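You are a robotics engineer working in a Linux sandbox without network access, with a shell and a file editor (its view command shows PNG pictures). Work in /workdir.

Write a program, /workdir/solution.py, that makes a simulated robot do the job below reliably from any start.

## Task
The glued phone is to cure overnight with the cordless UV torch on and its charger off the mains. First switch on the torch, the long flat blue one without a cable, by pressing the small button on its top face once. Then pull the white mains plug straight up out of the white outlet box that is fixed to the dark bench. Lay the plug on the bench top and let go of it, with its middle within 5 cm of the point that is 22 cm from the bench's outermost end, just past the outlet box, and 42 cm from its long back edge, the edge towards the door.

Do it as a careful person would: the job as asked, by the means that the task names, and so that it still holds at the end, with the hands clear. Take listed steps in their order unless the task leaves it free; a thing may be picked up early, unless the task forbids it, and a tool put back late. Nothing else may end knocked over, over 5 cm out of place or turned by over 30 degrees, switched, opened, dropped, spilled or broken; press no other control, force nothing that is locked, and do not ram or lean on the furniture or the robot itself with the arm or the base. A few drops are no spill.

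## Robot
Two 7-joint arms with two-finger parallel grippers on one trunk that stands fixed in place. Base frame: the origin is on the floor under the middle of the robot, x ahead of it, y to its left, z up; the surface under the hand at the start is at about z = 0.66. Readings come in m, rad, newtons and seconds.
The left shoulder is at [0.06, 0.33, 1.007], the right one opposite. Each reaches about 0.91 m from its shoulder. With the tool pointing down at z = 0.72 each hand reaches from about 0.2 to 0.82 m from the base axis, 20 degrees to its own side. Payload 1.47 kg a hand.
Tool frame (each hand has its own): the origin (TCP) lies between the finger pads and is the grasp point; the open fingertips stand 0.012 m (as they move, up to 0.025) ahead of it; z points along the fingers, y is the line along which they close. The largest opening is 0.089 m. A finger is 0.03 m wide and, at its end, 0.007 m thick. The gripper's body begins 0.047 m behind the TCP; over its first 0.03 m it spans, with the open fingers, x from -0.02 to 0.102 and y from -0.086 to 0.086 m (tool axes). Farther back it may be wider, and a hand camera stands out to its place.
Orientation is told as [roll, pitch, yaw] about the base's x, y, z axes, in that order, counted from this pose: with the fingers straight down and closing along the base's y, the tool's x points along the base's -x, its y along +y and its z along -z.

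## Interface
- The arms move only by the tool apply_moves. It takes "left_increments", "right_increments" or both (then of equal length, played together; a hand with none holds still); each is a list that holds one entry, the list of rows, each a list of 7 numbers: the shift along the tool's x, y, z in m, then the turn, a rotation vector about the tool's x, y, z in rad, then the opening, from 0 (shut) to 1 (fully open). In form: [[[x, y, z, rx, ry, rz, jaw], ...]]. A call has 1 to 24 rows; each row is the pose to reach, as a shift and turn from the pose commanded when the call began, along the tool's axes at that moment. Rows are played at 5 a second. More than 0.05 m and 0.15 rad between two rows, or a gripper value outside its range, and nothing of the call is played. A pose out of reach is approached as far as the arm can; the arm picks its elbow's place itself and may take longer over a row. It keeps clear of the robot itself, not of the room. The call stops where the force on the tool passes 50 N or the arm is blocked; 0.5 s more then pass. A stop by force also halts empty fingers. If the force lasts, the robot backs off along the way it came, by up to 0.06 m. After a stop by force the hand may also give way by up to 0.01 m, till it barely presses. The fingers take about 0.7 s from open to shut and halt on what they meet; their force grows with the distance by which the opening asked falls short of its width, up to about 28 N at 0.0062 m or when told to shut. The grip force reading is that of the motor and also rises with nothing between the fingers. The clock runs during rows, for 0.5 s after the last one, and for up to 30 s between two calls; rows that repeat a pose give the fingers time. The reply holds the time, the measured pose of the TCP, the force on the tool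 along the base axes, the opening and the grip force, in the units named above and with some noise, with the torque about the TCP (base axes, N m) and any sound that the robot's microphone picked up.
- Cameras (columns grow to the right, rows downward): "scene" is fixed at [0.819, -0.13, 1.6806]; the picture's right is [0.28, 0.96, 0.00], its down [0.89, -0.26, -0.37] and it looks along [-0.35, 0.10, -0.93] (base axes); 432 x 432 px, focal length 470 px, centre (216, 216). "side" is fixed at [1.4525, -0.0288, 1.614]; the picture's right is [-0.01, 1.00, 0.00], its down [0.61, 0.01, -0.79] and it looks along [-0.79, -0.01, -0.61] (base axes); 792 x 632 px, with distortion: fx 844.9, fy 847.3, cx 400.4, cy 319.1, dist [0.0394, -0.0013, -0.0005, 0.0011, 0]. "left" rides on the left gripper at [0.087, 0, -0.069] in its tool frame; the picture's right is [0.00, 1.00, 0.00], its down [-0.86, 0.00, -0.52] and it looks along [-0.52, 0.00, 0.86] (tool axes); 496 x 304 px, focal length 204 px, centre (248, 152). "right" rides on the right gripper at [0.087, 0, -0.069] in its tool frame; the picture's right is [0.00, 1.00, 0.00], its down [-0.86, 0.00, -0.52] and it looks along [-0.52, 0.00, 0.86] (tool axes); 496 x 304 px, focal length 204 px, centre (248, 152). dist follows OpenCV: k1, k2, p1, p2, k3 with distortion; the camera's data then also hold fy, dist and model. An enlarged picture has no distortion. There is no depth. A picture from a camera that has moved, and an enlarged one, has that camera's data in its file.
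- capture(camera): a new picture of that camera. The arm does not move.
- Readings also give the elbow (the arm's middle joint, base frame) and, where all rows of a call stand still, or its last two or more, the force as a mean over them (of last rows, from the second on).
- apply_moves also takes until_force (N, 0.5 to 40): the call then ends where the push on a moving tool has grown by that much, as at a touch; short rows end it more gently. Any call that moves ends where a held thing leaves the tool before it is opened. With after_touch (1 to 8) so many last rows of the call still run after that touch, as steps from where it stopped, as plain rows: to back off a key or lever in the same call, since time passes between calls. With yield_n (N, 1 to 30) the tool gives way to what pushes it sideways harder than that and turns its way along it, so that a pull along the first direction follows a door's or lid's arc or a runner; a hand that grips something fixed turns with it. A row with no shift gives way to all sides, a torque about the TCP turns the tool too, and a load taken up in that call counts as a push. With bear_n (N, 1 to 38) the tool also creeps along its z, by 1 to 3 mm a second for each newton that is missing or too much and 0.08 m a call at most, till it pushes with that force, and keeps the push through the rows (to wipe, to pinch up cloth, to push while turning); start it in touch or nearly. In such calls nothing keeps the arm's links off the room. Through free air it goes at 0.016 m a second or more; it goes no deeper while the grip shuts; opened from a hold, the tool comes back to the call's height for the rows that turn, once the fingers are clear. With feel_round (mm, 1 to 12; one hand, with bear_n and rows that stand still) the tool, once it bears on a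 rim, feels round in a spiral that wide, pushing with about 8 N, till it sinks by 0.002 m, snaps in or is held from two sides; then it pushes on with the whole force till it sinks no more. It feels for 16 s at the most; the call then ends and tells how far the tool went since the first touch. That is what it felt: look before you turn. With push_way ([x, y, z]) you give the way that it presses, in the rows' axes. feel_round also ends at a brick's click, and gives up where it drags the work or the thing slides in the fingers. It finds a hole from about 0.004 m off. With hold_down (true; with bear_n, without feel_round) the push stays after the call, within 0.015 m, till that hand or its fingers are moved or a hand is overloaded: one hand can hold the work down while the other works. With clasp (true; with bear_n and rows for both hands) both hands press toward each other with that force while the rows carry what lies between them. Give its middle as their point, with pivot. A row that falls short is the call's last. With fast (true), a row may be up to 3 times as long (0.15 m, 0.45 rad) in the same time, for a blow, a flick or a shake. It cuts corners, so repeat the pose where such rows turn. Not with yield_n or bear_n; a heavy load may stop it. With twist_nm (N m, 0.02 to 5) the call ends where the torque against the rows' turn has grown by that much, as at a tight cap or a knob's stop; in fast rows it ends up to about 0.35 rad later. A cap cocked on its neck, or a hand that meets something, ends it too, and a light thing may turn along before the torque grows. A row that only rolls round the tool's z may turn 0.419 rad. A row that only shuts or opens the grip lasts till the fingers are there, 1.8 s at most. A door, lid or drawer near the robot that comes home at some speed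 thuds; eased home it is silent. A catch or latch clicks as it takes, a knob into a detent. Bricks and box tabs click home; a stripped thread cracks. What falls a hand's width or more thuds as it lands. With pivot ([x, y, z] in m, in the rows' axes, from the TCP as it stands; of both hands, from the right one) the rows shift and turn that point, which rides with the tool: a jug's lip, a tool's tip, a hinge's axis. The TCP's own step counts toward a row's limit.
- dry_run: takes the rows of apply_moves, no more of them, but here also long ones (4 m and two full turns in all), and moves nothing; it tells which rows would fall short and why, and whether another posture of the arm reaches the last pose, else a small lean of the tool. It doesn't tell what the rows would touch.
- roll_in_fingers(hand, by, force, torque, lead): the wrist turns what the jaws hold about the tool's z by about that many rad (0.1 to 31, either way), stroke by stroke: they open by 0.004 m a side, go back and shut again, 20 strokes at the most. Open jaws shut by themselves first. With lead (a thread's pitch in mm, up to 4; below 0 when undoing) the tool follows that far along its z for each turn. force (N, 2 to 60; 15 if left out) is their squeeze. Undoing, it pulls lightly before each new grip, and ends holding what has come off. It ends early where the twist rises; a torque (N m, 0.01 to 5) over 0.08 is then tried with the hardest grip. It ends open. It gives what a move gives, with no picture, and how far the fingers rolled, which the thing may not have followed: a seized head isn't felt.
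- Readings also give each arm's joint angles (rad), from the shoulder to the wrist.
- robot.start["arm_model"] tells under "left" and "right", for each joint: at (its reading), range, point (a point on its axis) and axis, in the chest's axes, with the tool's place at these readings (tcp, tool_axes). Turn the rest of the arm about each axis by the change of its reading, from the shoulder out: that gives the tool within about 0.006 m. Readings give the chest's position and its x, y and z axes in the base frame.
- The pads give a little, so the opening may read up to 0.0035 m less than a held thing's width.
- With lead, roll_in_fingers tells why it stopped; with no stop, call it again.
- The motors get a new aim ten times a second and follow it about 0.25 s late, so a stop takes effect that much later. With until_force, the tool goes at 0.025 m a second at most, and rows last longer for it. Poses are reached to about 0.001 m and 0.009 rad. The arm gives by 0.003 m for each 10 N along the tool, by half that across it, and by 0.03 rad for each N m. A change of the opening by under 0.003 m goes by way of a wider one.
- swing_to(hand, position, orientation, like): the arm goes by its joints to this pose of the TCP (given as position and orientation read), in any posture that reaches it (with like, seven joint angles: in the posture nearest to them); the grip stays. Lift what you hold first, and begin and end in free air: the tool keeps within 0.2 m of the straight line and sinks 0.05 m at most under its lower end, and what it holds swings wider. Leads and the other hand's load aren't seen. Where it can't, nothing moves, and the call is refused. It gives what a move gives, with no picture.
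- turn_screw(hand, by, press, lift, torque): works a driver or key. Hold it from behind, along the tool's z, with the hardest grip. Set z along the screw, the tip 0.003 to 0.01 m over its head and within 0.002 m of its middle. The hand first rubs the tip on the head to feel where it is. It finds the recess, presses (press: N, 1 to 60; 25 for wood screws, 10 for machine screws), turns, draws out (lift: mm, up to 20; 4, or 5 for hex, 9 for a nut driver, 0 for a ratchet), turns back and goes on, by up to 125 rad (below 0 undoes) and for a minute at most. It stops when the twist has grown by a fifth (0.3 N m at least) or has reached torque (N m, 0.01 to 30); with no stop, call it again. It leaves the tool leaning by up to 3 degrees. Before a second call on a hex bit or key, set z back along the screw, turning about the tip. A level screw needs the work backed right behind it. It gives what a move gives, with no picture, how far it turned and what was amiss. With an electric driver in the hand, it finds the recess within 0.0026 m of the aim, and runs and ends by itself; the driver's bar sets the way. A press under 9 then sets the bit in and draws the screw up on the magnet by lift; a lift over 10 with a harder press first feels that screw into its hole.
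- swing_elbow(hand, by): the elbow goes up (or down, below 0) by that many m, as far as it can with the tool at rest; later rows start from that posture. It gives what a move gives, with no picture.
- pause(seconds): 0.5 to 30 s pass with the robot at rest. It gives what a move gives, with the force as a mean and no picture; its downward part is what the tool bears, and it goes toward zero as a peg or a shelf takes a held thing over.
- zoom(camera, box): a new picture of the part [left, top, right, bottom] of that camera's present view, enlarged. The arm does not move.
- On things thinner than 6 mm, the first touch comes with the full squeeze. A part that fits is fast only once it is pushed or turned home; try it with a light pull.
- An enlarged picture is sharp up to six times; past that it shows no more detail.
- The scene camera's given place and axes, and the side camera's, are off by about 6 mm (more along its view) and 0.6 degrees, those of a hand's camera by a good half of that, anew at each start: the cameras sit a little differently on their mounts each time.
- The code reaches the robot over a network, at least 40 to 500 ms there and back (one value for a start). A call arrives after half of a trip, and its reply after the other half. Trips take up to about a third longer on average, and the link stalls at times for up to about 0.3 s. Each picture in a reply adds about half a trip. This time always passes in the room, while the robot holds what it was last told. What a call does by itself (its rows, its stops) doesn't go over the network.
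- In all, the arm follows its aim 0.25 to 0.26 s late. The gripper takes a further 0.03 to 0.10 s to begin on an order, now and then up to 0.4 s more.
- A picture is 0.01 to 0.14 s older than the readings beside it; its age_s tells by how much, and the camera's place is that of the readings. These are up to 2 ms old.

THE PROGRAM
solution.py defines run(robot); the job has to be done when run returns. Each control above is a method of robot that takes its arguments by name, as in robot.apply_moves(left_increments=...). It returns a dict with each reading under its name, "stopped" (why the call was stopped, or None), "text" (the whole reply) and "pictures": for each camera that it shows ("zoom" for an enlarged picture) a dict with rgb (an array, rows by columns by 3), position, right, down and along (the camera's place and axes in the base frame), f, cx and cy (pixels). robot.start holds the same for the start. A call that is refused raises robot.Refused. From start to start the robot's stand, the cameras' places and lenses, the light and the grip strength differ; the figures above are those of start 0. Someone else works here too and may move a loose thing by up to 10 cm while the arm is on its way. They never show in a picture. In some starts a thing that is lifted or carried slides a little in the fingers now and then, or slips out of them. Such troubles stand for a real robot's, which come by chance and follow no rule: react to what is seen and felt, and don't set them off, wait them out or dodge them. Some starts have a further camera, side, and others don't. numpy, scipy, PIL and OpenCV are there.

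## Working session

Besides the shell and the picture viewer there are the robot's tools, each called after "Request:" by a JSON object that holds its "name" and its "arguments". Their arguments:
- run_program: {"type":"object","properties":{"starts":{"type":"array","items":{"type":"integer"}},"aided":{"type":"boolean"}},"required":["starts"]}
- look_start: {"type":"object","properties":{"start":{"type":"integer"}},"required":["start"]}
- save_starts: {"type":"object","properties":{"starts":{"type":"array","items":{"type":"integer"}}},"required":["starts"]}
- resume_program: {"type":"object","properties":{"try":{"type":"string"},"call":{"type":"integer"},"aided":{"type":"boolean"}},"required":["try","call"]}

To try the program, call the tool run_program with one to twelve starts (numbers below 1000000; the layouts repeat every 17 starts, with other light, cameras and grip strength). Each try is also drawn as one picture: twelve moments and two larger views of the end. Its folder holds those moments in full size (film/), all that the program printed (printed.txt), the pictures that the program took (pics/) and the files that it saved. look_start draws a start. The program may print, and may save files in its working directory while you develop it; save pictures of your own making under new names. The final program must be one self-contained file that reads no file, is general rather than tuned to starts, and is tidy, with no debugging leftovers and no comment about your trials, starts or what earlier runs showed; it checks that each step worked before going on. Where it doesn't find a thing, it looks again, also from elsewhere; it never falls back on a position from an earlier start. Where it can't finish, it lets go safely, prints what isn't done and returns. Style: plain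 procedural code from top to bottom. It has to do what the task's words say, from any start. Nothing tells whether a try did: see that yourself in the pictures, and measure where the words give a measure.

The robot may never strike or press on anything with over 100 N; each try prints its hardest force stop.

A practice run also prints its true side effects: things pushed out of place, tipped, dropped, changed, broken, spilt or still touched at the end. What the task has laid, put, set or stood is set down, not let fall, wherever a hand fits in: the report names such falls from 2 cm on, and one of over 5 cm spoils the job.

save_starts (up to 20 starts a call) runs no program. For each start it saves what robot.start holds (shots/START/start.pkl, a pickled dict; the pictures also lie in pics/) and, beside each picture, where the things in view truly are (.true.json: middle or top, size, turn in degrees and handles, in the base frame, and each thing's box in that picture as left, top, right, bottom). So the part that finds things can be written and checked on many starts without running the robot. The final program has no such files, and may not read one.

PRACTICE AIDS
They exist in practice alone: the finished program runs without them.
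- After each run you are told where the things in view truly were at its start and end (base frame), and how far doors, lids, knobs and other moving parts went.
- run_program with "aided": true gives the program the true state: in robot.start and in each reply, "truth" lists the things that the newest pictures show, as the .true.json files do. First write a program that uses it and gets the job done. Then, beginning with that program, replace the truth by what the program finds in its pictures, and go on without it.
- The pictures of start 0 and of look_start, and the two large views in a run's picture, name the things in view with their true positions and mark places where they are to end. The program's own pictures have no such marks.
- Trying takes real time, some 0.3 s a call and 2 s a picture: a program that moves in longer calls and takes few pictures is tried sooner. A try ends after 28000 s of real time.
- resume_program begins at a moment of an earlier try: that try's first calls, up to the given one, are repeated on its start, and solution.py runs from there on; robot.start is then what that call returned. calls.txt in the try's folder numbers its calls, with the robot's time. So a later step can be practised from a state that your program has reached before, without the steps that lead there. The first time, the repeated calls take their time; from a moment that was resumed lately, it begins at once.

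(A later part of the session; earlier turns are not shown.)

Request:
{"name": "run_program", "arguments": {"starts": [301,302,303,304,305,306,307,308,309,310,311,312]}}

```text
start 301: the program ran to its end; ended at 192 s after 110 calls; force stops 0; side effects: none; picture: runs/044_start301/film.png
truly, at the start (base frame, m): uv torch button middle [0.47, 0.123, 0.786], slid to -0.0 (shut 0.0, open 0.002); charger plug middle [0.705, -0.25, 0.802], turned -90.0 degrees; steel spudger middle [0.448, 0.041, 0.804], turned 121.0 degrees; round opening pick middle [0.395, 0.15, 0.77], turned -90.0 degrees; red backing film middle [0.415, 0.16, 0.77], turned -90.0 degrees; dirty usb cable middle [0.404, 0.183, 0.771]; gold usb plug middle [0.426, 0.033, 0.78], turned -85.0 degrees; brown usb-c plug middle [0.445, 0.132, 0.769], turned -76.0 degrees; glue tube middle [0.342, 0.038, 0.775], turned -93.0 degrees; uv curing torch middle [0.485, 0.11, 0.776], turned -79.0 degrees; black usb-c plug middle [0.361, 0.062, 0.763], turned -86.0 degrees; blue bit holder middle [0.396, 0.061, 0.763], turned -71.0 degrees; cream usb plug middle [0.428, 0.011, 0.78], turned -85.0 degrees; cable tag middle [0.345, 0.055, 0.762], turned -90.0 degrees; green screwdriver middle [0.447, 0.056, 0.765], turned -83.0 degrees; flex strip middle [0.367, -0.051, 0.76], turned -90.0 degrees
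truly, at the end (base frame, m): uv torch button middle [0.47, 0.122, 0.786], slid to -0.0 (shut 0.0, open 0.002); charger plug middle [0.632, -0.138, 0.781], turned -21.0 degrees; charger cord middle [0.56, -0.109, 0.774]; white usb-a plug middle [0.649, -0.012, 0.764], turned -117.0 degrees; dead board middle [0.73, -0.12, 0.761], turned -84.0 degrees; cleaning rag middle [0.598, 0.024, 0.764]; donor board middle [0.73, -0.05, 0.761], turned -87.0 degrees; wire offcut middle [0.543, 0.026, 0.762], turned -90.0 degrees; usb charger middle [0.481, 0.018, 0.781], turned -85.0 degrees; white usb plug middle [0.43, -0.008, 0.78], turned -85.0 degrees; steel spudger middle [0.448, 0.041, 0.804], turned 121.0 degrees; wire offcut middle [0.561, 0.062, 0.762], turned -90.0 degrees; cream usb plug middle [0.428, 0.011, 0.78], turned -85.0 degrees; wire offcut middle [0.594, 0.075, 0.764], turned -153.0 degrees; gold usb plug middle [0.426, 0.033, 0.78], turned -85.0 degrees; rubber foot middle [0.432, 0.022, 0.763], turned -90.0 degrees
truly, parts that move: uv torch button slides from 0 (shut) to 2 (open) mm: -0 at the start, -0 to 1.5 on the way, -0 at the end; tweezer leaf turns from 0 (shut) to 10 (open) degrees: -0 at the start, -0 to -0 on the way, -0 at the end
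Done: the torch is on, and the plug lies at its place on the bench.

start 302: the program ran to its end; ended at 214 s after 116 calls; force stops 0; side effects: none; picture: runs/044_start302/film.png
truly, at the start (base frame, m): uv torch button middle [0.47, 0.173, 0.786], slid to -0.0 (shut 0.0, open 0.002); charger plug middle [0.705, -0.2, 0.802], turned -90.0 degrees; steel spudger middle [0.448, 0.091, 0.804], turned 121.0 degrees; uv curing torch middle [0.485, 0.16, 0.776], turned -79.0 degrees; brown usb-c plug middle [0.445, 0.182, 0.769], turned -76.0 degrees; red backing film middle [0.415, 0.21, 0.77], turned -90.0 degrees; gold usb plug middle [0.426, 0.083, 0.78], turned -85.0 degrees; round opening pick middle [0.395, 0.2, 0.77], turned -90.0 degrees; rubber band middle [0.554, 0.189, 0.791], turned -101.0 degrees; dirty usb cable middle [0.404, 0.233, 0.771]; smartphone middle [0.556, 0.205, 0.791], turned -99.0 degrees; cream usb plug middle [0.428, 0.061, 0.78], turned -85.0 degrees; usb charger middle [0.481, 0.068, 0.781], turned -85.0 degrees; green screwdriver middle [0.447, 0.106, 0.765], turned -83.0 degrees; blue bit holder middle [0.396, 0.111, 0.763], turned -71.0 degrees; white usb plug middle [0.43, 0.042, 0.78], turned -85.0 degrees
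truly, at the end (base frame, m): uv torch button middle [0.47, 0.172, 0.786], slid to -0.0 (shut 0.0, open 0.002); charger plug middle [0.637, -0.083, 0.781], turned -20.0 degrees; charger cord middle [0.563, -0.058, 0.774]; white usb-a plug middle [0.649, 0.038, 0.764], turned -117.0 degrees; dead board middle [0.73, -0.07, 0.761], turned -84.0 degrees; cleaning rag middle [0.598, 0.074, 0.764]; donor board middle [0.73, 0.0, 0.761], turned -87.0 degrees; wire offcut middle [0.543, 0.076, 0.762], turned -90.0 degrees; usb charger middle [0.481, 0.068, 0.781], turned -85.0 degrees; white usb plug middle [0.43, 0.042, 0.78], turned -85.0 degrees; steel spudger middle [0.448, 0.091, 0.804], turned 121.0 degrees; wire offcut middle [0.561, 0.112, 0.762], turned -90.0 degrees; wire offcut middle [0.594, 0.125, 0.764], turned -153.0 degrees; cream usb plug middle [0.428, 0.061, 0.78], turned -85.0 degrees; pull tab middle [0.553, 0.141, 0.767], turned -90.0 degrees; gold usb plug middle [0.426, 0.083, 0.78], turned -85.0 degrees
truly, parts that move: uv torch button slides from 0 (shut) to 2 (open) mm: -0 at the start, -0 to 1.5 on the way, -0 at the end
Done: the torch is on, and the plug lies at its place on the bench.

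start 303: the program ran to its end; ended at 198 s after 108 calls; force stops 0; side effects: none; picture: runs/044_start303/film.png
truly, at the start (base frame, m): uv torch button middle [0.47, 0.123, 0.786], slid to -0.0 (shut 0.0, open 0.002); charger plug middle [0.705, -0.25, 0.802], turned -90.0 degrees; steel spudger middle [0.448, 0.041, 0.804], turned 121.0 degrees; gold usb plug middle [0.426, 0.033, 0.78], turned -85.0 degrees; cream usb plug middle [0.428, 0.011, 0.78], turned -85.0 degrees; glue tube middle [0.342, 0.038, 0.775], turned -93.0 degrees; white usb plug middle [0.43, -0.008, 0.78], turned -85.0 degrees; blue bit holder middle [0.396, 0.061, 0.763], turned -71.0 degrees; usb charger middle [0.481, 0.018, 0.781], turned -85.0 degrees; black usb-c plug middle [0.361, 0.062, 0.763], turned -86.0 degrees; green screwdriver middle [0.447, 0.056, 0.765], turned -83.0 degrees; uv curing torch middle [0.485, 0.11, 0.776], turned -79.0 degrees; round opening pick middle [0.395, 0.15, 0.77], turned -90.0 degrees; brown usb-c plug middle [0.445, 0.132, 0.769], turned -76.0 degrees; red backing film middle [0.415, 0.16, 0.77], turned -90.0 degrees; flex strip middle [0.367, -0.051, 0.76], turned -90.0 degrees
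truly, at the end (base frame, m): uv torch button middle [0.47, 0.123, 0.786], slid to -0.0 (shut 0.0, open 0.002); charger plug middle [0.627, -0.139, 0.781], turned -21.0 degrees; charger cord middle [0.559, -0.109, 0.773]; white usb-a plug middle [0.649, -0.012, 0.764], turned -117.0 degrees; dead board middle [0.73, -0.12, 0.761], turned -84.0 degrees; cleaning rag middle [0.598, 0.024, 0.764]; donor board middle [0.73, -0.05, 0.761], turned -87.0 degrees; wire offcut middle [0.543, 0.026, 0.762], turned -90.0 degrees; usb charger middle [0.481, 0.018, 0.781], turned -85.0 degrees; white usb plug middle [0.43, -0.008, 0.78], turned -85.0 degrees; steel spudger middle [0.448, 0.041, 0.804], turned 121.0 degrees; wire offcut middle [0.561, 0.062, 0.762], turned -90.0 degrees; cream usb plug middle [0.428, 0.011, 0.78], turned -85.0 degrees; wire offcut middle [0.594, 0.075, 0.764], turned -153.0 degrees; rubber foot middle [0.432, 0.022, 0.763], turned -90.0 degrees; gold usb plug middle [0.426, 0.033, 0.78], turned -85.0 degrees
truly, parts that move: uv torch button slides from 0 (shut) to 2 (open) mm: -0 at the start, -0 to 1.5 on the way, -0 at the end; tweezer leaf turns from 0 (shut) to 10 (open) degrees: -0 at the start, -0 to -0 on the way, -0 at the end
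Done: the torch is on, and the plug lies at its place on the bench.

start 304: the program ran to its end; ended at 198 s after 112 calls; force stops 0; side effects: none; picture: runs/044_start304/film.png
truly, at the start (base frame, m): uv torch button middle [0.47, 0.173, 0.786], slid to -0.0 (shut 0.0, open 0.002); charger plug middle [0.705, -0.2, 0.802], turned -90.0 degrees; steel spudger middle [0.448, 0.091, 0.804], turned 121.0 degrees; gold usb plug middle [0.426, 0.083, 0.78], turned -85.0 degrees; uv curing torch middle [0.485, 0.16, 0.776], turned -79.0 degrees; usb charger middle [0.481, 0.068, 0.781], turned -85.0 degrees; cream usb plug middle [0.428, 0.061, 0.78], turned -85.0 degrees; white usb plug middle [0.43, 0.042, 0.78], turned -85.0 degrees; brown usb-c plug middle [0.445, 0.182, 0.769], turned -76.0 degrees; green screwdriver middle [0.447, 0.106, 0.765], turned -83.0 degrees; rubber band middle [0.554, 0.189, 0.791], turned -101.0 degrees; blue bit holder middle [0.396, 0.111, 0.763], turned -71.0 degrees; red backing film middle [0.415, 0.21, 0.77], turned -90.0 degrees; round opening pick middle [0.395, 0.2, 0.77], turned -90.0 degrees; smartphone middle [0.556, 0.205, 0.791], turned -99.0 degrees; foil scrap middle [0.417, 0.07, 0.761], turned -90.0 degrees
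truly, at the end (base frame, m): uv torch button middle [0.47, 0.173, 0.786], slid to -0.0 (shut 0.0, open 0.002); charger plug middle [0.636, -0.091, 0.781], turned -22.0 degrees; charger cord middle [0.562, -0.06, 0.774]; dead board middle [0.73, -0.07, 0.761], turned -84.0 degrees; white usb-a plug middle [0.649, 0.038, 0.764], turned -117.0 degrees; donor board middle [0.73, 0.0, 0.761], turned -87.0 degrees; cleaning rag middle [0.598, 0.074, 0.764]; wire offcut middle [0.543, 0.076, 0.762], turned -90.0 degrees; usb charger middle [0.481, 0.068, 0.781], turned -85.0 degrees; white usb plug middle [0.43, 0.042, 0.78], turned -85.0 degrees; steel spudger middle [0.448, 0.091, 0.804], turned 121.0 degrees; wire offcut middle [0.561, 0.112, 0.762], turned -90.0 degrees; wire offcut middle [0.594, 0.125, 0.764], turned -153.0 degrees; cream usb plug middle [0.428, 0.061, 0.78], turned -85.0 degrees; rubber foot middle [0.432, 0.072, 0.763], turned -90.0 degrees; gold usb plug middle [0.426, 0.083, 0.78], turned -85.0 degrees
truly, parts that move: uv torch button slides from 0 (shut) to 2 (open) mm: -0 at the start, -0 to 1.5 on the way, -0 at the end
Done: the torch is on, and the plug lies at its place on the bench.

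start 305: the program ran to its end; ended at 214 s after 112 calls; force stops 0; side effects: none; picture: runs/044_start305/film.png
truly, at the start (base frame, m): uv torch button middle [0.47, 0.173, 0.786], slid to -0.0 (shut 0.0, open 0.002); charger plug middle [0.705, -0.2, 0.802], turned -90.0 degrees; steel spudger middle [0.448, 0.091, 0.804], turned 121.0 degrees; gold usb plug middle [0.426, 0.083, 0.78], turned -85.0 degrees; glue tube middle [0.342, 0.088, 0.775], turned -93.0 degrees; cream usb plug middle [0.428, 0.061, 0.78], turned -85.0 degrees; black usb-c plug middle [0.361, 0.112, 0.763], turned -86.0 degrees; round opening pick middle [0.395, 0.2, 0.77], turned -90.0 degrees; blue bit holder middle [0.396, 0.111, 0.763], turned -71.0 degrees; white usb plug middle [0.43, 0.042, 0.78], turned -85.0 degrees; cable tag middle [0.345, 0.105, 0.762], turned -90.0 degrees; green screwdriver middle [0.447, 0.106, 0.765], turned -83.0 degrees; red backing film middle [0.415, 0.21, 0.77], turned -90.0 degrees; uv curing torch middle [0.485, 0.16, 0.776], turned -79.0 degrees; brown usb-c plug middle [0.445, 0.182, 0.769], turned -76.0 degrees; usb charger middle [0.481, 0.068, 0.781], turned -85.0 degrees
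truly, at the end (base frame, m): uv torch button middle [0.47, 0.173, 0.786], slid to -0.0 (shut 0.0, open 0.002); charger plug middle [0.625, -0.092, 0.781], turned -20.0 degrees; charger cord middle [0.557, -0.06, 0.773]; white usb-a plug middle [0.649, 0.038, 0.764], turned -117.0 degrees; dead board middle [0.73, -0.07, 0.761], turned -84.0 degrees; cleaning rag middle [0.598, 0.074, 0.764]; donor board middle [0.73, 0.0, 0.761], turned -87.0 degrees; wire offcut middle [0.543, 0.076, 0.762], turned -90.0 degrees; usb charger middle [0.481, 0.068, 0.781], turned -85.0 degrees; white usb plug middle [0.43, 0.042, 0.78], turned -85.0 degrees; steel spudger middle [0.448, 0.091, 0.804], turned 121.0 degrees; cream usb plug middle [0.428, 0.061, 0.78], turned -85.0 degrees; wire offcut middle [0.561, 0.112, 0.762], turned -90.0 degrees; wire offcut middle [0.594, 0.125, 0.764], turned -153.0 degrees; gold usb plug middle [0.426, 0.083, 0.78], turned -85.0 degrees; rubber foot middle [0.432, 0.072, 0.763], turned -90.0 degrees
truly, parts that move: uv torch button slides from 0 (shut) to 2 (open) mm: -0 at the start, -0 to 1.5 on the way, -0 at the end
Done: the torch is on, and the plug lies at its place on the bench.

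start 306: the program ran to its end; ended at 224 s after 118 calls; force stops 0; side effects: none; picture: runs/044_start306/film.png
truly, at the start (base frame, m): uv torch button middle [0.52, 0.173, 0.786], slid to -0.0 (shut 0.0, open 0.002); charger plug middle [0.755, -0.2, 0.802], turned -90.0 degrees; steel spudger middle [0.498, 0.091, 0.804], turned 121.0 degrees; gold usb plug middle [0.476, 0.083, 0.78], turned -85.0 degrees; cream usb plug middle [0.478, 0.061, 0.78], turned -85.0 degrees; glue tube middle [0.392, 0.088, 0.775], turned -93.0 degrees; blue bit holder middle [0.446, 0.111, 0.763], turned -71.0 degrees; white usb plug middle [0.48, 0.042, 0.78], turned -85.0 degrees; green screwdriver middle [0.497, 0.106, 0.765], turned -83.0 degrees; black usb-c plug middle [0.411, 0.112, 0.763], turned -86.0 degrees; uv curing torch middle [0.535, 0.16, 0.776], turned -79.0 degrees; round opening pick middle [0.445, 0.2, 0.77], turned -90.0 degrees; usb charger middle [0.531, 0.068, 0.781], turned -85.0 degrees; brown usb-c plug middle [0.495, 0.182, 0.769], turned -76.0 degrees; cable tag middle [0.395, 0.105, 0.762], turned -90.0 degrees; red backing film middle [0.465, 0.21, 0.77], turned -90.0 degrees
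truly, at the end (base frame, m): uv torch button middle [0.52, 0.172, 0.786], slid to -0.0 (shut 0.0, open 0.002); charger plug middle [0.674, -0.095, 0.781], turned -24.0 degrees; charger cord middle [0.604, -0.06, 0.773]; white usb-a plug middle [0.699, 0.038, 0.764], turned -117.0 degrees; dead board middle [0.78, -0.07, 0.761], turned -84.0 degrees; cleaning rag middle [0.648, 0.074, 0.764]; wire offcut middle [0.593, 0.076, 0.762], turned -90.0 degrees; usb charger middle [0.531, 0.068, 0.781], turned -85.0 degrees; donor board middle [0.78, 0.0, 0.761], turned -87.0 degrees; white usb plug middle [0.48, 0.042, 0.78], turned -85.0 degrees; steel spudger middle [0.498, 0.091, 0.804], turned 121.0 degrees; cream usb plug middle [0.478, 0.061, 0.78], turned -85.0 degrees; wire offcut middle [0.611, 0.112, 0.762], turned -90.0 degrees; wire offcut middle [0.644, 0.125, 0.764], turned -153.0 degrees; rubber foot middle [0.482, 0.072, 0.763], turned -90.0 degrees; gold usb plug middle [0.476, 0.083, 0.78], turned -85.0 degrees
truly, parts that move: uv torch button slides from 0 (shut) to 2 (open) mm: -0 at the start, -0 to 1.5 on the way, -0 at the end
Done: the torch is on, and the plug lies at its place on the bench.

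start 307: the program ran to its end; ended at 257 s after 120 calls; force stops 0; side effects: none; picture: runs/044_start307/film.png
truly, at the start (base frame, m): uv torch button middle [0.47, 0.123, 0.786], slid to -0.0 (shut 0.0, open 0.002); charger plug middle [0.705, -0.25, 0.802], turned -90.0 degrees; steel spudger middle [0.448, 0.041, 0.804], turned 121.0 degrees; round opening pick middle [0.395, 0.15, 0.77], turned -90.0 degrees; gold usb plug middle [0.426, 0.033, 0.78], turned -85.0 degrees; red backing film middle [0.415, 0.16, 0.77], turned -90.0 degrees; glue tube middle [0.342, 0.038, 0.775], turned -93.0 degrees; dirty usb cable middle [0.404, 0.183, 0.771]; brown usb-c plug middle [0.445, 0.132, 0.769], turned -76.0 degrees; cream usb plug middle [0.428, 0.011, 0.78], turned -85.0 degrees; uv curing torch middle [0.485, 0.11, 0.776], turned -79.0 degrees; blue bit holder middle [0.396, 0.061, 0.763], turned -71.0 degrees; black usb-c plug middle [0.361, 0.062, 0.763], turned -86.0 degrees; green screwdriver middle [0.447, 0.056, 0.765], turned -83.0 degrees; white usb plug middle [0.43, -0.008, 0.78], turned -85.0 degrees; usb charger middle [0.481, 0.018, 0.781], turned -85.0 degrees
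truly, at the end (base frame, m): uv torch button middle [0.47, 0.122, 0.786], slid to -0.0 (shut 0.0, open 0.002); charger plug middle [0.63, -0.143, 0.781], turned -22.0 degrees; charger cord middle [0.559, -0.11, 0.774]; white usb-a plug middle [0.649, -0.012, 0.764], turned -117.0 degrees; dead board middle [0.73, -0.12, 0.761], turned -84.0 degrees; cleaning rag middle [0.598, 0.024, 0.764]; donor board middle [0.73, -0.05, 0.761], turned -87.0 degrees; wire offcut middle [0.543, 0.026, 0.762], turned -90.0 degrees; usb charger middle [0.481, 0.018, 0.781], turned -85.0 degrees; white usb plug middle [0.43, -0.008, 0.78], turned -85.0 degrees; steel spudger middle [0.448, 0.041, 0.804], turned 121.0 degrees; wire offcut middle [0.561, 0.062, 0.762], turned -90.0 degrees; cream usb plug middle [0.428, 0.011, 0.78], turned -85.0 degrees; wire offcut middle [0.594, 0.075, 0.764], turned -153.0 degrees; rubber foot middle [0.432, 0.022, 0.763], turned -90.0 degrees; gold usb plug middle [0.426, 0.033, 0.78], turned -85.0 degrees
truly, parts that move: uv torch button slides from 0 (shut) to 2 (open) mm: -0 at the start, -0 to 1.5 on the way, -0 at the end; tweezer leaf turns from 0 (shut) to 10 (open) degrees: -0 at the start, -0 to -0 on the way, -0 at the end
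Done: the torch is on, and the plug lies at its place on the bench.

start 308: the program ran to its end; ended at 209 s after 117 calls; force stops 0; side effects: none; picture: runs/044_start308/film.png
truly, at the start (base frame, m): uv torch button middle [0.47, 0.173, 0.786], slid to -0.0 (shut 0.0, open 0.002); charger plug middle [0.705, -0.2, 0.802], turned -90.0 degrees; steel spudger middle [0.448, 0.091, 0.804], turned 121.0 degrees; gold usb plug middle [0.426, 0.083, 0.78], turned -85.0 degrees; glue tube middle [0.342, 0.088, 0.775], turned -93.0 degrees; round opening pick middle [0.395, 0.2, 0.77], turned -90.0 degrees; cream usb plug middle [0.428, 0.061, 0.78], turned -85.0 degrees; black usb-c plug middle [0.361, 0.112, 0.763], turned -86.0 degrees; blue bit holder middle [0.396, 0.111, 0.763], turned -71.0 degrees; red backing film middle [0.415, 0.21, 0.77], turned -90.0 degrees; cable tag middle [0.345, 0.105, 0.762], turned -90.0 degrees; dirty usb cable middle [0.404, 0.233, 0.771]; brown usb-c plug middle [0.445, 0.182, 0.769], turned -76.0 degrees; green screwdriver middle [0.447, 0.106, 0.765], turned -83.0 degrees; white usb plug middle [0.43, 0.042, 0.78], turned -85.0 degrees; uv curing torch middle [0.485, 0.16, 0.776], turned -79.0 degrees
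truly, at the end (base frame, m): uv torch button middle [0.47, 0.173, 0.786], slid to -0.0 (shut 0.0, open 0.002); charger plug middle [0.625, -0.095, 0.781], turned -23.0 degrees; charger cord middle [0.556, -0.06, 0.773]; white usb-a plug middle [0.649, 0.038, 0.764], turned -117.0 degrees; dead board middle [0.73, -0.07, 0.761], turned -84.0 degrees; cleaning rag middle [0.598, 0.074, 0.764]; wire offcut middle [0.543, 0.076, 0.762], turned -90.0 degrees; usb charger middle [0.481, 0.068, 0.781], turned -85.0 degrees; donor board middle [0.73, 0.0, 0.761], turned -87.0 degrees; white usb plug middle [0.43, 0.042, 0.78], turned -85.0 degrees; steel spudger middle [0.448, 0.091, 0.804], turned 121.0 degrees; wire offcut middle [0.561, 0.112, 0.762], turned -90.0 degrees; cream usb plug middle [0.428, 0.061, 0.78], turned -85.0 degrees; wire offcut middle [0.594, 0.125, 0.764], turned -153.0 degrees; gold usb plug middle [0.426, 0.083, 0.78], turned -85.0 degrees; rubber foot middle [0.432, 0.072, 0.763], turned -90.0 degrees
truly, parts that move: uv torch button slides from 0 (shut) to 2 (open) mm: -0 at the start, -0 to 1.5 on the way, -0 at the end
Done: the torch is on, and the plug lies at its place on the bench.

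start 309: the program ran to its end; ended at 210 s after 115 calls; force stops 0; side effects: none; picture: runs/044_start309/film.png
truly, at the start (base frame, m): uv torch button middle [0.52, 0.173, 0.786], slid to -0.0 (shut 0.0, open 0.002); charger plug middle [0.755, -0.2, 0.802], turned -90.0 degrees; steel spudger middle [0.498, 0.091, 0.804], turned 121.0 degrees; glue tube middle [0.392, 0.088, 0.775], turned -93.0 degrees; flex strip middle [0.417, -0.002, 0.76], turned -90.0 degrees; black usb cable middle [0.407, -0.06, 0.73]; gold usb plug middle [0.476, 0.083, 0.78], turned -85.0 degrees; glue cap middle [0.334, 0.091, 0.767], turned -93.0 degrees; cable tag middle [0.395, 0.105, 0.762], turned -90.0 degrees; cream usb plug middle [0.478, 0.061, 0.78], turned -85.0 degrees; black usb-c plug middle [0.411, 0.112, 0.763], turned -86.0 degrees; gold usb-c plug middle [0.388, 0.053, 0.763], turned -96.0 degrees; white usb plug middle [0.48, 0.042, 0.78], turned -85.0 degrees; blue bit holder middle [0.446, 0.111, 0.763], turned -71.0 degrees; charging port board middle [0.392, 0.032, 0.76], turned -90.0 degrees; green screwdriver middle [0.497, 0.106, 0.765], turned -83.0 degrees
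truly, at the end (base frame, m): uv torch button middle [0.519, 0.172, 0.786], slid to -0.0 (shut 0.0, open 0.002); charger plug middle [0.679, -0.092, 0.781], turned -21.0 degrees; charger cord middle [0.608, -0.06, 0.773]; white usb-a plug middle [0.699, 0.038, 0.764], turned -117.0 degrees; dead board middle [0.78, -0.07, 0.761], turned -84.0 degrees; cleaning rag middle [0.648, 0.074, 0.764]; donor board middle [0.78, 0.0, 0.761], turned -87.0 degrees; wire offcut middle [0.593, 0.076, 0.762], turned -90.0 degrees; usb charger middle [0.531, 0.068, 0.781], turned -85.0 degrees; white usb plug middle [0.48, 0.042, 0.78], turned -85.0 degrees; steel spudger middle [0.498, 0.091, 0.804], turned 121.0 degrees; wire offcut middle [0.611, 0.112, 0.762], turned -90.0 degrees; cream usb plug middle [0.478, 0.061, 0.78], turned -85.0 degrees; wire offcut middle [0.644, 0.124, 0.764], turned -153.0 degrees; rubber foot middle [0.482, 0.072, 0.763], turned -90.0 degrees; gold usb plug middle [0.476, 0.083, 0.78], turned -85.0 degrees
truly, parts that move: uv torch button slides from 0 (shut) to 2 (open) mm: -0 at the start, -0 to 1.5 on the way, -0 at the end; tweezer leaf turns from 0 (shut) to 10 (open) degrees: -0 at the start, -0 to -0 on the way, -0 at the end
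Done: the torch is on, and the plug lies at its place on the bench.

start 310: the program ran to its end; ended at 247 s after 115 calls; force stops 0; side effects: none; picture: runs/044_start310/film.png
truly, at the start (base frame, m): uv torch button middle [0.47, 0.123, 0.786], slid to -0.0 (shut 0.0, open 0.002); charger plug middle [0.705, -0.25, 0.802], turned -90.0 degrees; steel spudger middle [0.448, 0.041, 0.804], turned 121.0 degrees; uv curing torch middle [0.485, 0.11, 0.776], turned -79.0 degrees; rubber band middle [0.554, 0.139, 0.791], turned -101.0 degrees; brown usb-c plug middle [0.445, 0.132, 0.769], turned -76.0 degrees; red backing film middle [0.415, 0.16, 0.77], turned -90.0 degrees; smartphone middle [0.556, 0.155, 0.791], turned -99.0 degrees; round opening pick middle [0.395, 0.15, 0.77], turned -90.0 degrees; dirty usb cable middle [0.404, 0.183, 0.771]; gold usb plug middle [0.426, 0.033, 0.78], turned -85.0 degrees; flux tin middle [0.503, 0.254, 0.786], turned -90.0 degrees; usb charger middle [0.481, 0.018, 0.781], turned -85.0 degrees; green screwdriver middle [0.447, 0.056, 0.765], turned -83.0 degrees; cream usb plug middle [0.428, 0.011, 0.78], turned -85.0 degrees; contact eraser middle [0.516, 0.224, 0.773], turned -90.0 degrees
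truly, at the end (base frame, m): uv torch button middle [0.47, 0.123, 0.786], slid to -0.0 (shut 0.0, open 0.002); charger plug middle [0.62, -0.136, 0.781], turned -20.0 degrees; charger cord middle [0.554, -0.108, 0.773]; white usb-a plug middle [0.649, -0.012, 0.764], turned -117.0 degrees; dead board middle [0.73, -0.12, 0.761], turned -84.0 degrees; cleaning rag middle [0.598, 0.024, 0.764]; usb charger middle [0.481, 0.018, 0.781], turned -85.0 degrees; wire offcut middle [0.543, 0.026, 0.762], turned -90.0 degrees; donor board middle [0.73, -0.05, 0.761], turned -87.0 degrees; white usb plug middle [0.43, -0.008, 0.78], turned -85.0 degrees; steel spudger middle [0.448, 0.041, 0.804], turned 121.0 degrees; cream usb plug middle [0.428, 0.011, 0.78], turned -85.0 degrees; wire offcut middle [0.561, 0.062, 0.762], turned -90.0 degrees; wire offcut middle [0.594, 0.075, 0.764], turned -153.0 degrees; gold usb plug middle [0.426, 0.033, 0.78], turned -85.0 degrees; rubber foot middle [0.432, 0.022, 0.763], turned -90.0 degrees
truly, parts that move: uv torch button slides from 0 (shut) to 2 (open) mm: -0 at the start, -0 to 1.5 on the way, -0 at the end; tweezer leaf turns from 0 (shut) to 10 (open) degrees: -0 at the start, -0 to -0 on the way, -0 at the end
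Done: the torch is on, and the plug lies at its place on the bench.

start 311: the program ran to its end; ended at 222 s after 119 calls; force stops 0; side effects: none; picture: runs/044_start311/film.png
truly, at the start (base frame, m): uv torch button middle [0.47, 0.173, 0.786], slid to -0.0 (shut 0.0, open 0.002); charger plug middle [0.705, -0.2, 0.802], turned -90.0 degrees; steel spudger middle [0.448, 0.091, 0.804], turned 121.0 degrees; flex strip middle [0.367, -0.001, 0.76], turned -90.0 degrees; gold usb plug middle [0.426, 0.083, 0.78], turned -85.0 degrees; glue tube middle [0.342, 0.088, 0.775], turned -93.0 degrees; charger cord middle [0.596, -0.067, 0.78]; round opening pick middle [0.395, 0.2, 0.77], turned -90.0 degrees; cream usb plug middle [0.428, 0.061, 0.78], turned -85.0 degrees; black usb cable middle [0.357, -0.06, 0.73]; black usb-c plug middle [0.361, 0.112, 0.763], turned -86.0 degrees; blue bit holder middle [0.396, 0.111, 0.763], turned -71.0 degrees; red backing film middle [0.415, 0.21, 0.77], turned -90.0 degrees; cable tag middle [0.345, 0.105, 0.762], turned -90.0 degrees; dirty usb cable middle [0.404, 0.233, 0.771]; brown usb-c plug middle [0.445, 0.182, 0.769], turned -76.0 degrees
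truly, at the end (base frame, m): uv torch button middle [0.469, 0.171, 0.786], slid to -0.0 (shut 0.0, open 0.002); charger plug middle [0.631, -0.087, 0.781], turned -20.0 degrees; charger cord middle [0.56, -0.059, 0.774]; white usb-a plug middle [0.649, 0.038, 0.764], turned -117.0 degrees; dead board middle [0.73, -0.07, 0.761], turned -84.0 degrees; cleaning rag middle [0.598, 0.074, 0.764]; donor board middle [0.73, 0.0, 0.761], turned -87.0 degrees; wire offcut middle [0.543, 0.076, 0.762], turned -90.0 degrees; usb charger middle [0.481, 0.068, 0.781], turned -85.0 degrees; white usb plug middle [0.43, 0.042, 0.78], turned -85.0 degrees; steel spudger middle [0.448, 0.091, 0.804], turned 121.0 degrees; wire offcut middle [0.561, 0.112, 0.762], turned -90.0 degrees; cream usb plug middle [0.428, 0.061, 0.78], turned -85.0 degrees; wire offcut middle [0.594, 0.125, 0.764], turned -153.0 degrees; rubber foot middle [0.432, 0.072, 0.763], turned -90.0 degrees; gold usb plug middle [0.426, 0.083, 0.78], turned -85.0 degrees
truly, parts that move: uv torch button slides from 0 (shut) to 2 (open) mm: -0 at the start, -0 to 1.5 on the way, -0 at the end
Done: the torch is on, and the plug lies at its place on the bench.

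start 312: the program ran to its end; ended at 221 s after 122 calls; force stops 0; side effects: none; picture: runs/044_start312/film.png
truly, at the start (base frame, m): uv torch button middle [0.52, 0.173, 0.786], slid to -0.0 (shut 0.0, open 0.002); charger plug middle [0.755, -0.2, 0.802], turned -90.0 degrees; steel spudger middle [0.498, 0.091, 0.804], turned 121.0 degrees; round opening pick middle [0.445, 0.2, 0.77], turned -90.0 degrees; gold usb plug middle [0.476, 0.083, 0.78], turned -85.0 degrees; red backing film middle [0.465, 0.21, 0.77], turned -90.0 degrees; dirty usb cable middle [0.454, 0.233, 0.771]; brown usb-c plug middle [0.495, 0.182, 0.769], turned -76.0 degrees; glue tube middle [0.392, 0.088, 0.775], turned -93.0 degrees; uv curing torch middle [0.535, 0.16, 0.776], turned -79.0 degrees; cream usb plug middle [0.478, 0.061, 0.78], turned -85.0 degrees; blue bit holder middle [0.446, 0.111, 0.763], turned -71.0 degrees; black usb-c plug middle [0.411, 0.112, 0.763], turned -86.0 degrees; green screwdriver middle [0.497, 0.106, 0.765], turned -83.0 degrees; cable tag middle [0.395, 0.105, 0.762], turned -90.0 degrees; white usb plug middle [0.48, 0.042, 0.78], turned -85.0 degrees
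truly, at the end (base frame, m): uv torch button middle [0.52, 0.173, 0.786], slid to -0.0 (shut 0.0, open 0.002); charger plug middle [0.686, -0.091, 0.781], turned -21.0 degrees; charger cord middle [0.613, -0.06, 0.774]; white usb-a plug middle [0.699, 0.038, 0.764], turned -117.0 degrees; dead board middle [0.78, -0.07, 0.761], turned -84.0 degrees; cleaning rag middle [0.648, 0.074, 0.764]; donor board middle [0.78, 0.0, 0.761], turned -87.0 degrees; wire offcut middle [0.593, 0.076, 0.762], turned -90.0 degrees; usb charger middle [0.531, 0.068, 0.781], turned -85.0 degrees; white usb plug middle [0.48, 0.042, 0.78], turned -85.0 degrees; steel spudger middle [0.498, 0.091, 0.804], turned 121.0 degrees; wire offcut middle [0.611, 0.112, 0.762], turned -90.0 degrees; wire offcut middle [0.644, 0.125, 0.764], turned -153.0 degrees; cream usb plug middle [0.478, 0.061, 0.78], turned -85.0 degrees; rubber foot middle [0.482, 0.072, 0.763], turned -90.0 degrees; pull tab middle [0.603, 0.141, 0.767], turned -90.0 degrees
truly, parts that move: uv torch button slides from 0 (shut) to 2 (open) mm: -0 at the start, -0 to 1.5 on the way, -0 at the end; tweezer leaf turns from 0 (shut) to 10 (open) degrees: -0 at the start, -0 to -0 on the way, -0 at the end
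Done: the torch is on, and the plug lies at its place on the bench.
```

View /workdir/runs/044_start311/film.png

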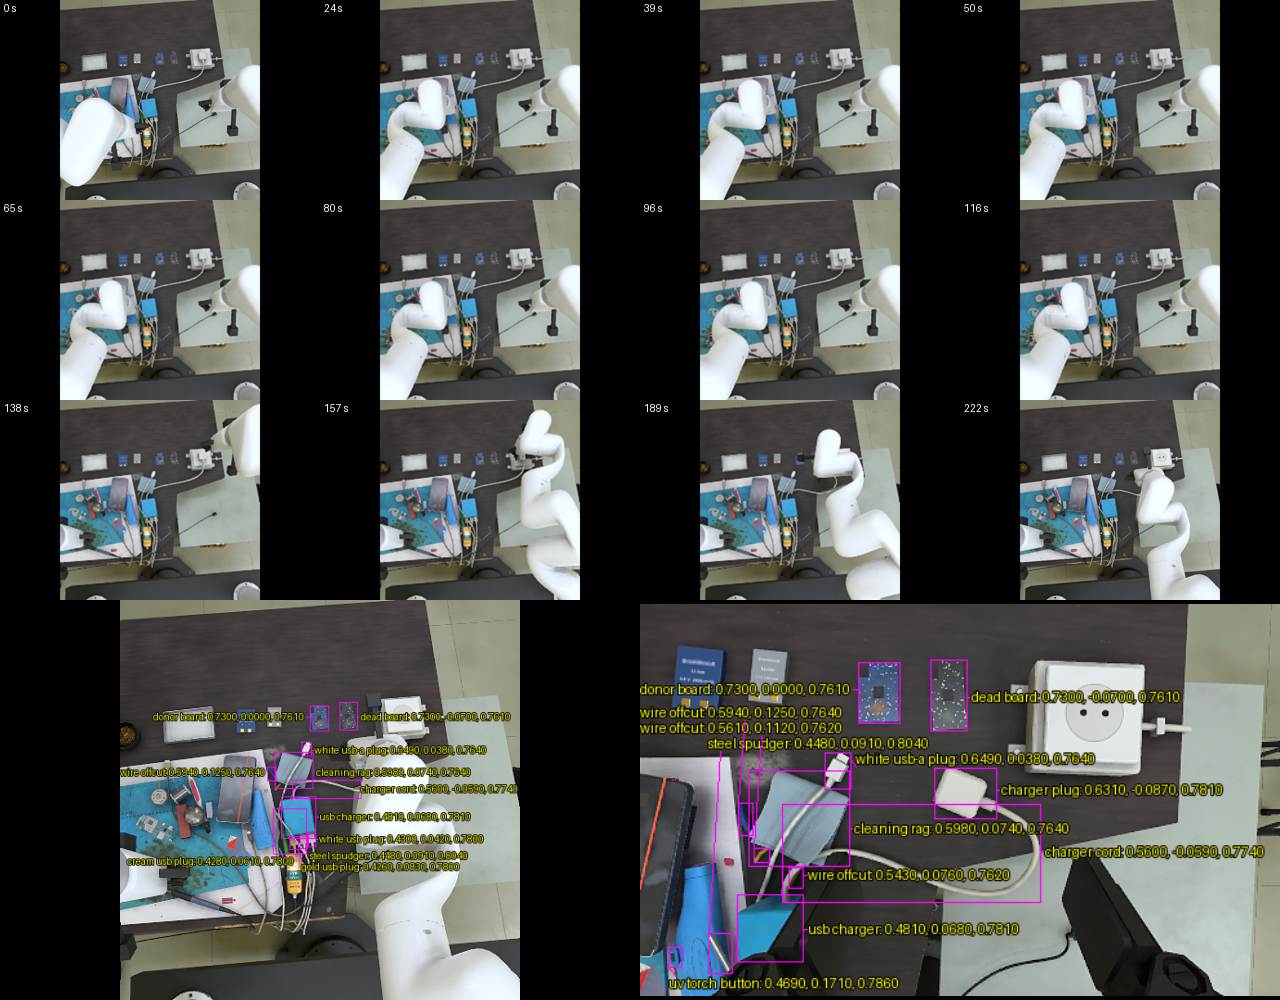

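```bash
cd /workdir && grep -n -i -E "debug|truth|open\(|start [0-9]|trial|import " solution.py; python - <<'E'
import ast,re
s=open('solution.py').read(); t=ast.parse(s)
names=[n.name for n in t.body if isinstance(n,(ast.FunctionDef,ast.ClassDef))]+[x.id for n in t.body if isinstance(n,ast.Assign) for x in ast.walk(n.targets[0]) if isinstance(x,ast.Name)]
print("unused:",[n for n in names if len(re.findall(r'\b'+n+r'\b',s))<2]); print(len(s.splitlines()),"lines")
E
grep -n "#" solution.py | grep -v -- "-----" | sed 's/.*#/#/'
```

```text
2:import re
4:import cv2
5:import numpy as np
6:from scipy import ndimage
7:from scipy.spatial.transform import Rotation
unused: []
593 lines
# the tool's axes with the fingers straight down
# where the task wants the plug
# the last two are heights
# of a hand's camera, in the tool's frame
# a little above the shoulders
# the newest readings
# for each hand: the position, axes and opening last commanded
# every sound that the microphone has picked up
# glare can bleach the plug, but it still hides the socket's holes
# the long edge on the far side, where the door is
# a loose plug may lie where only a leaning hand reaches
# the fingertips come forward as they shut
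# a slack cord doesn't tip the plug
```

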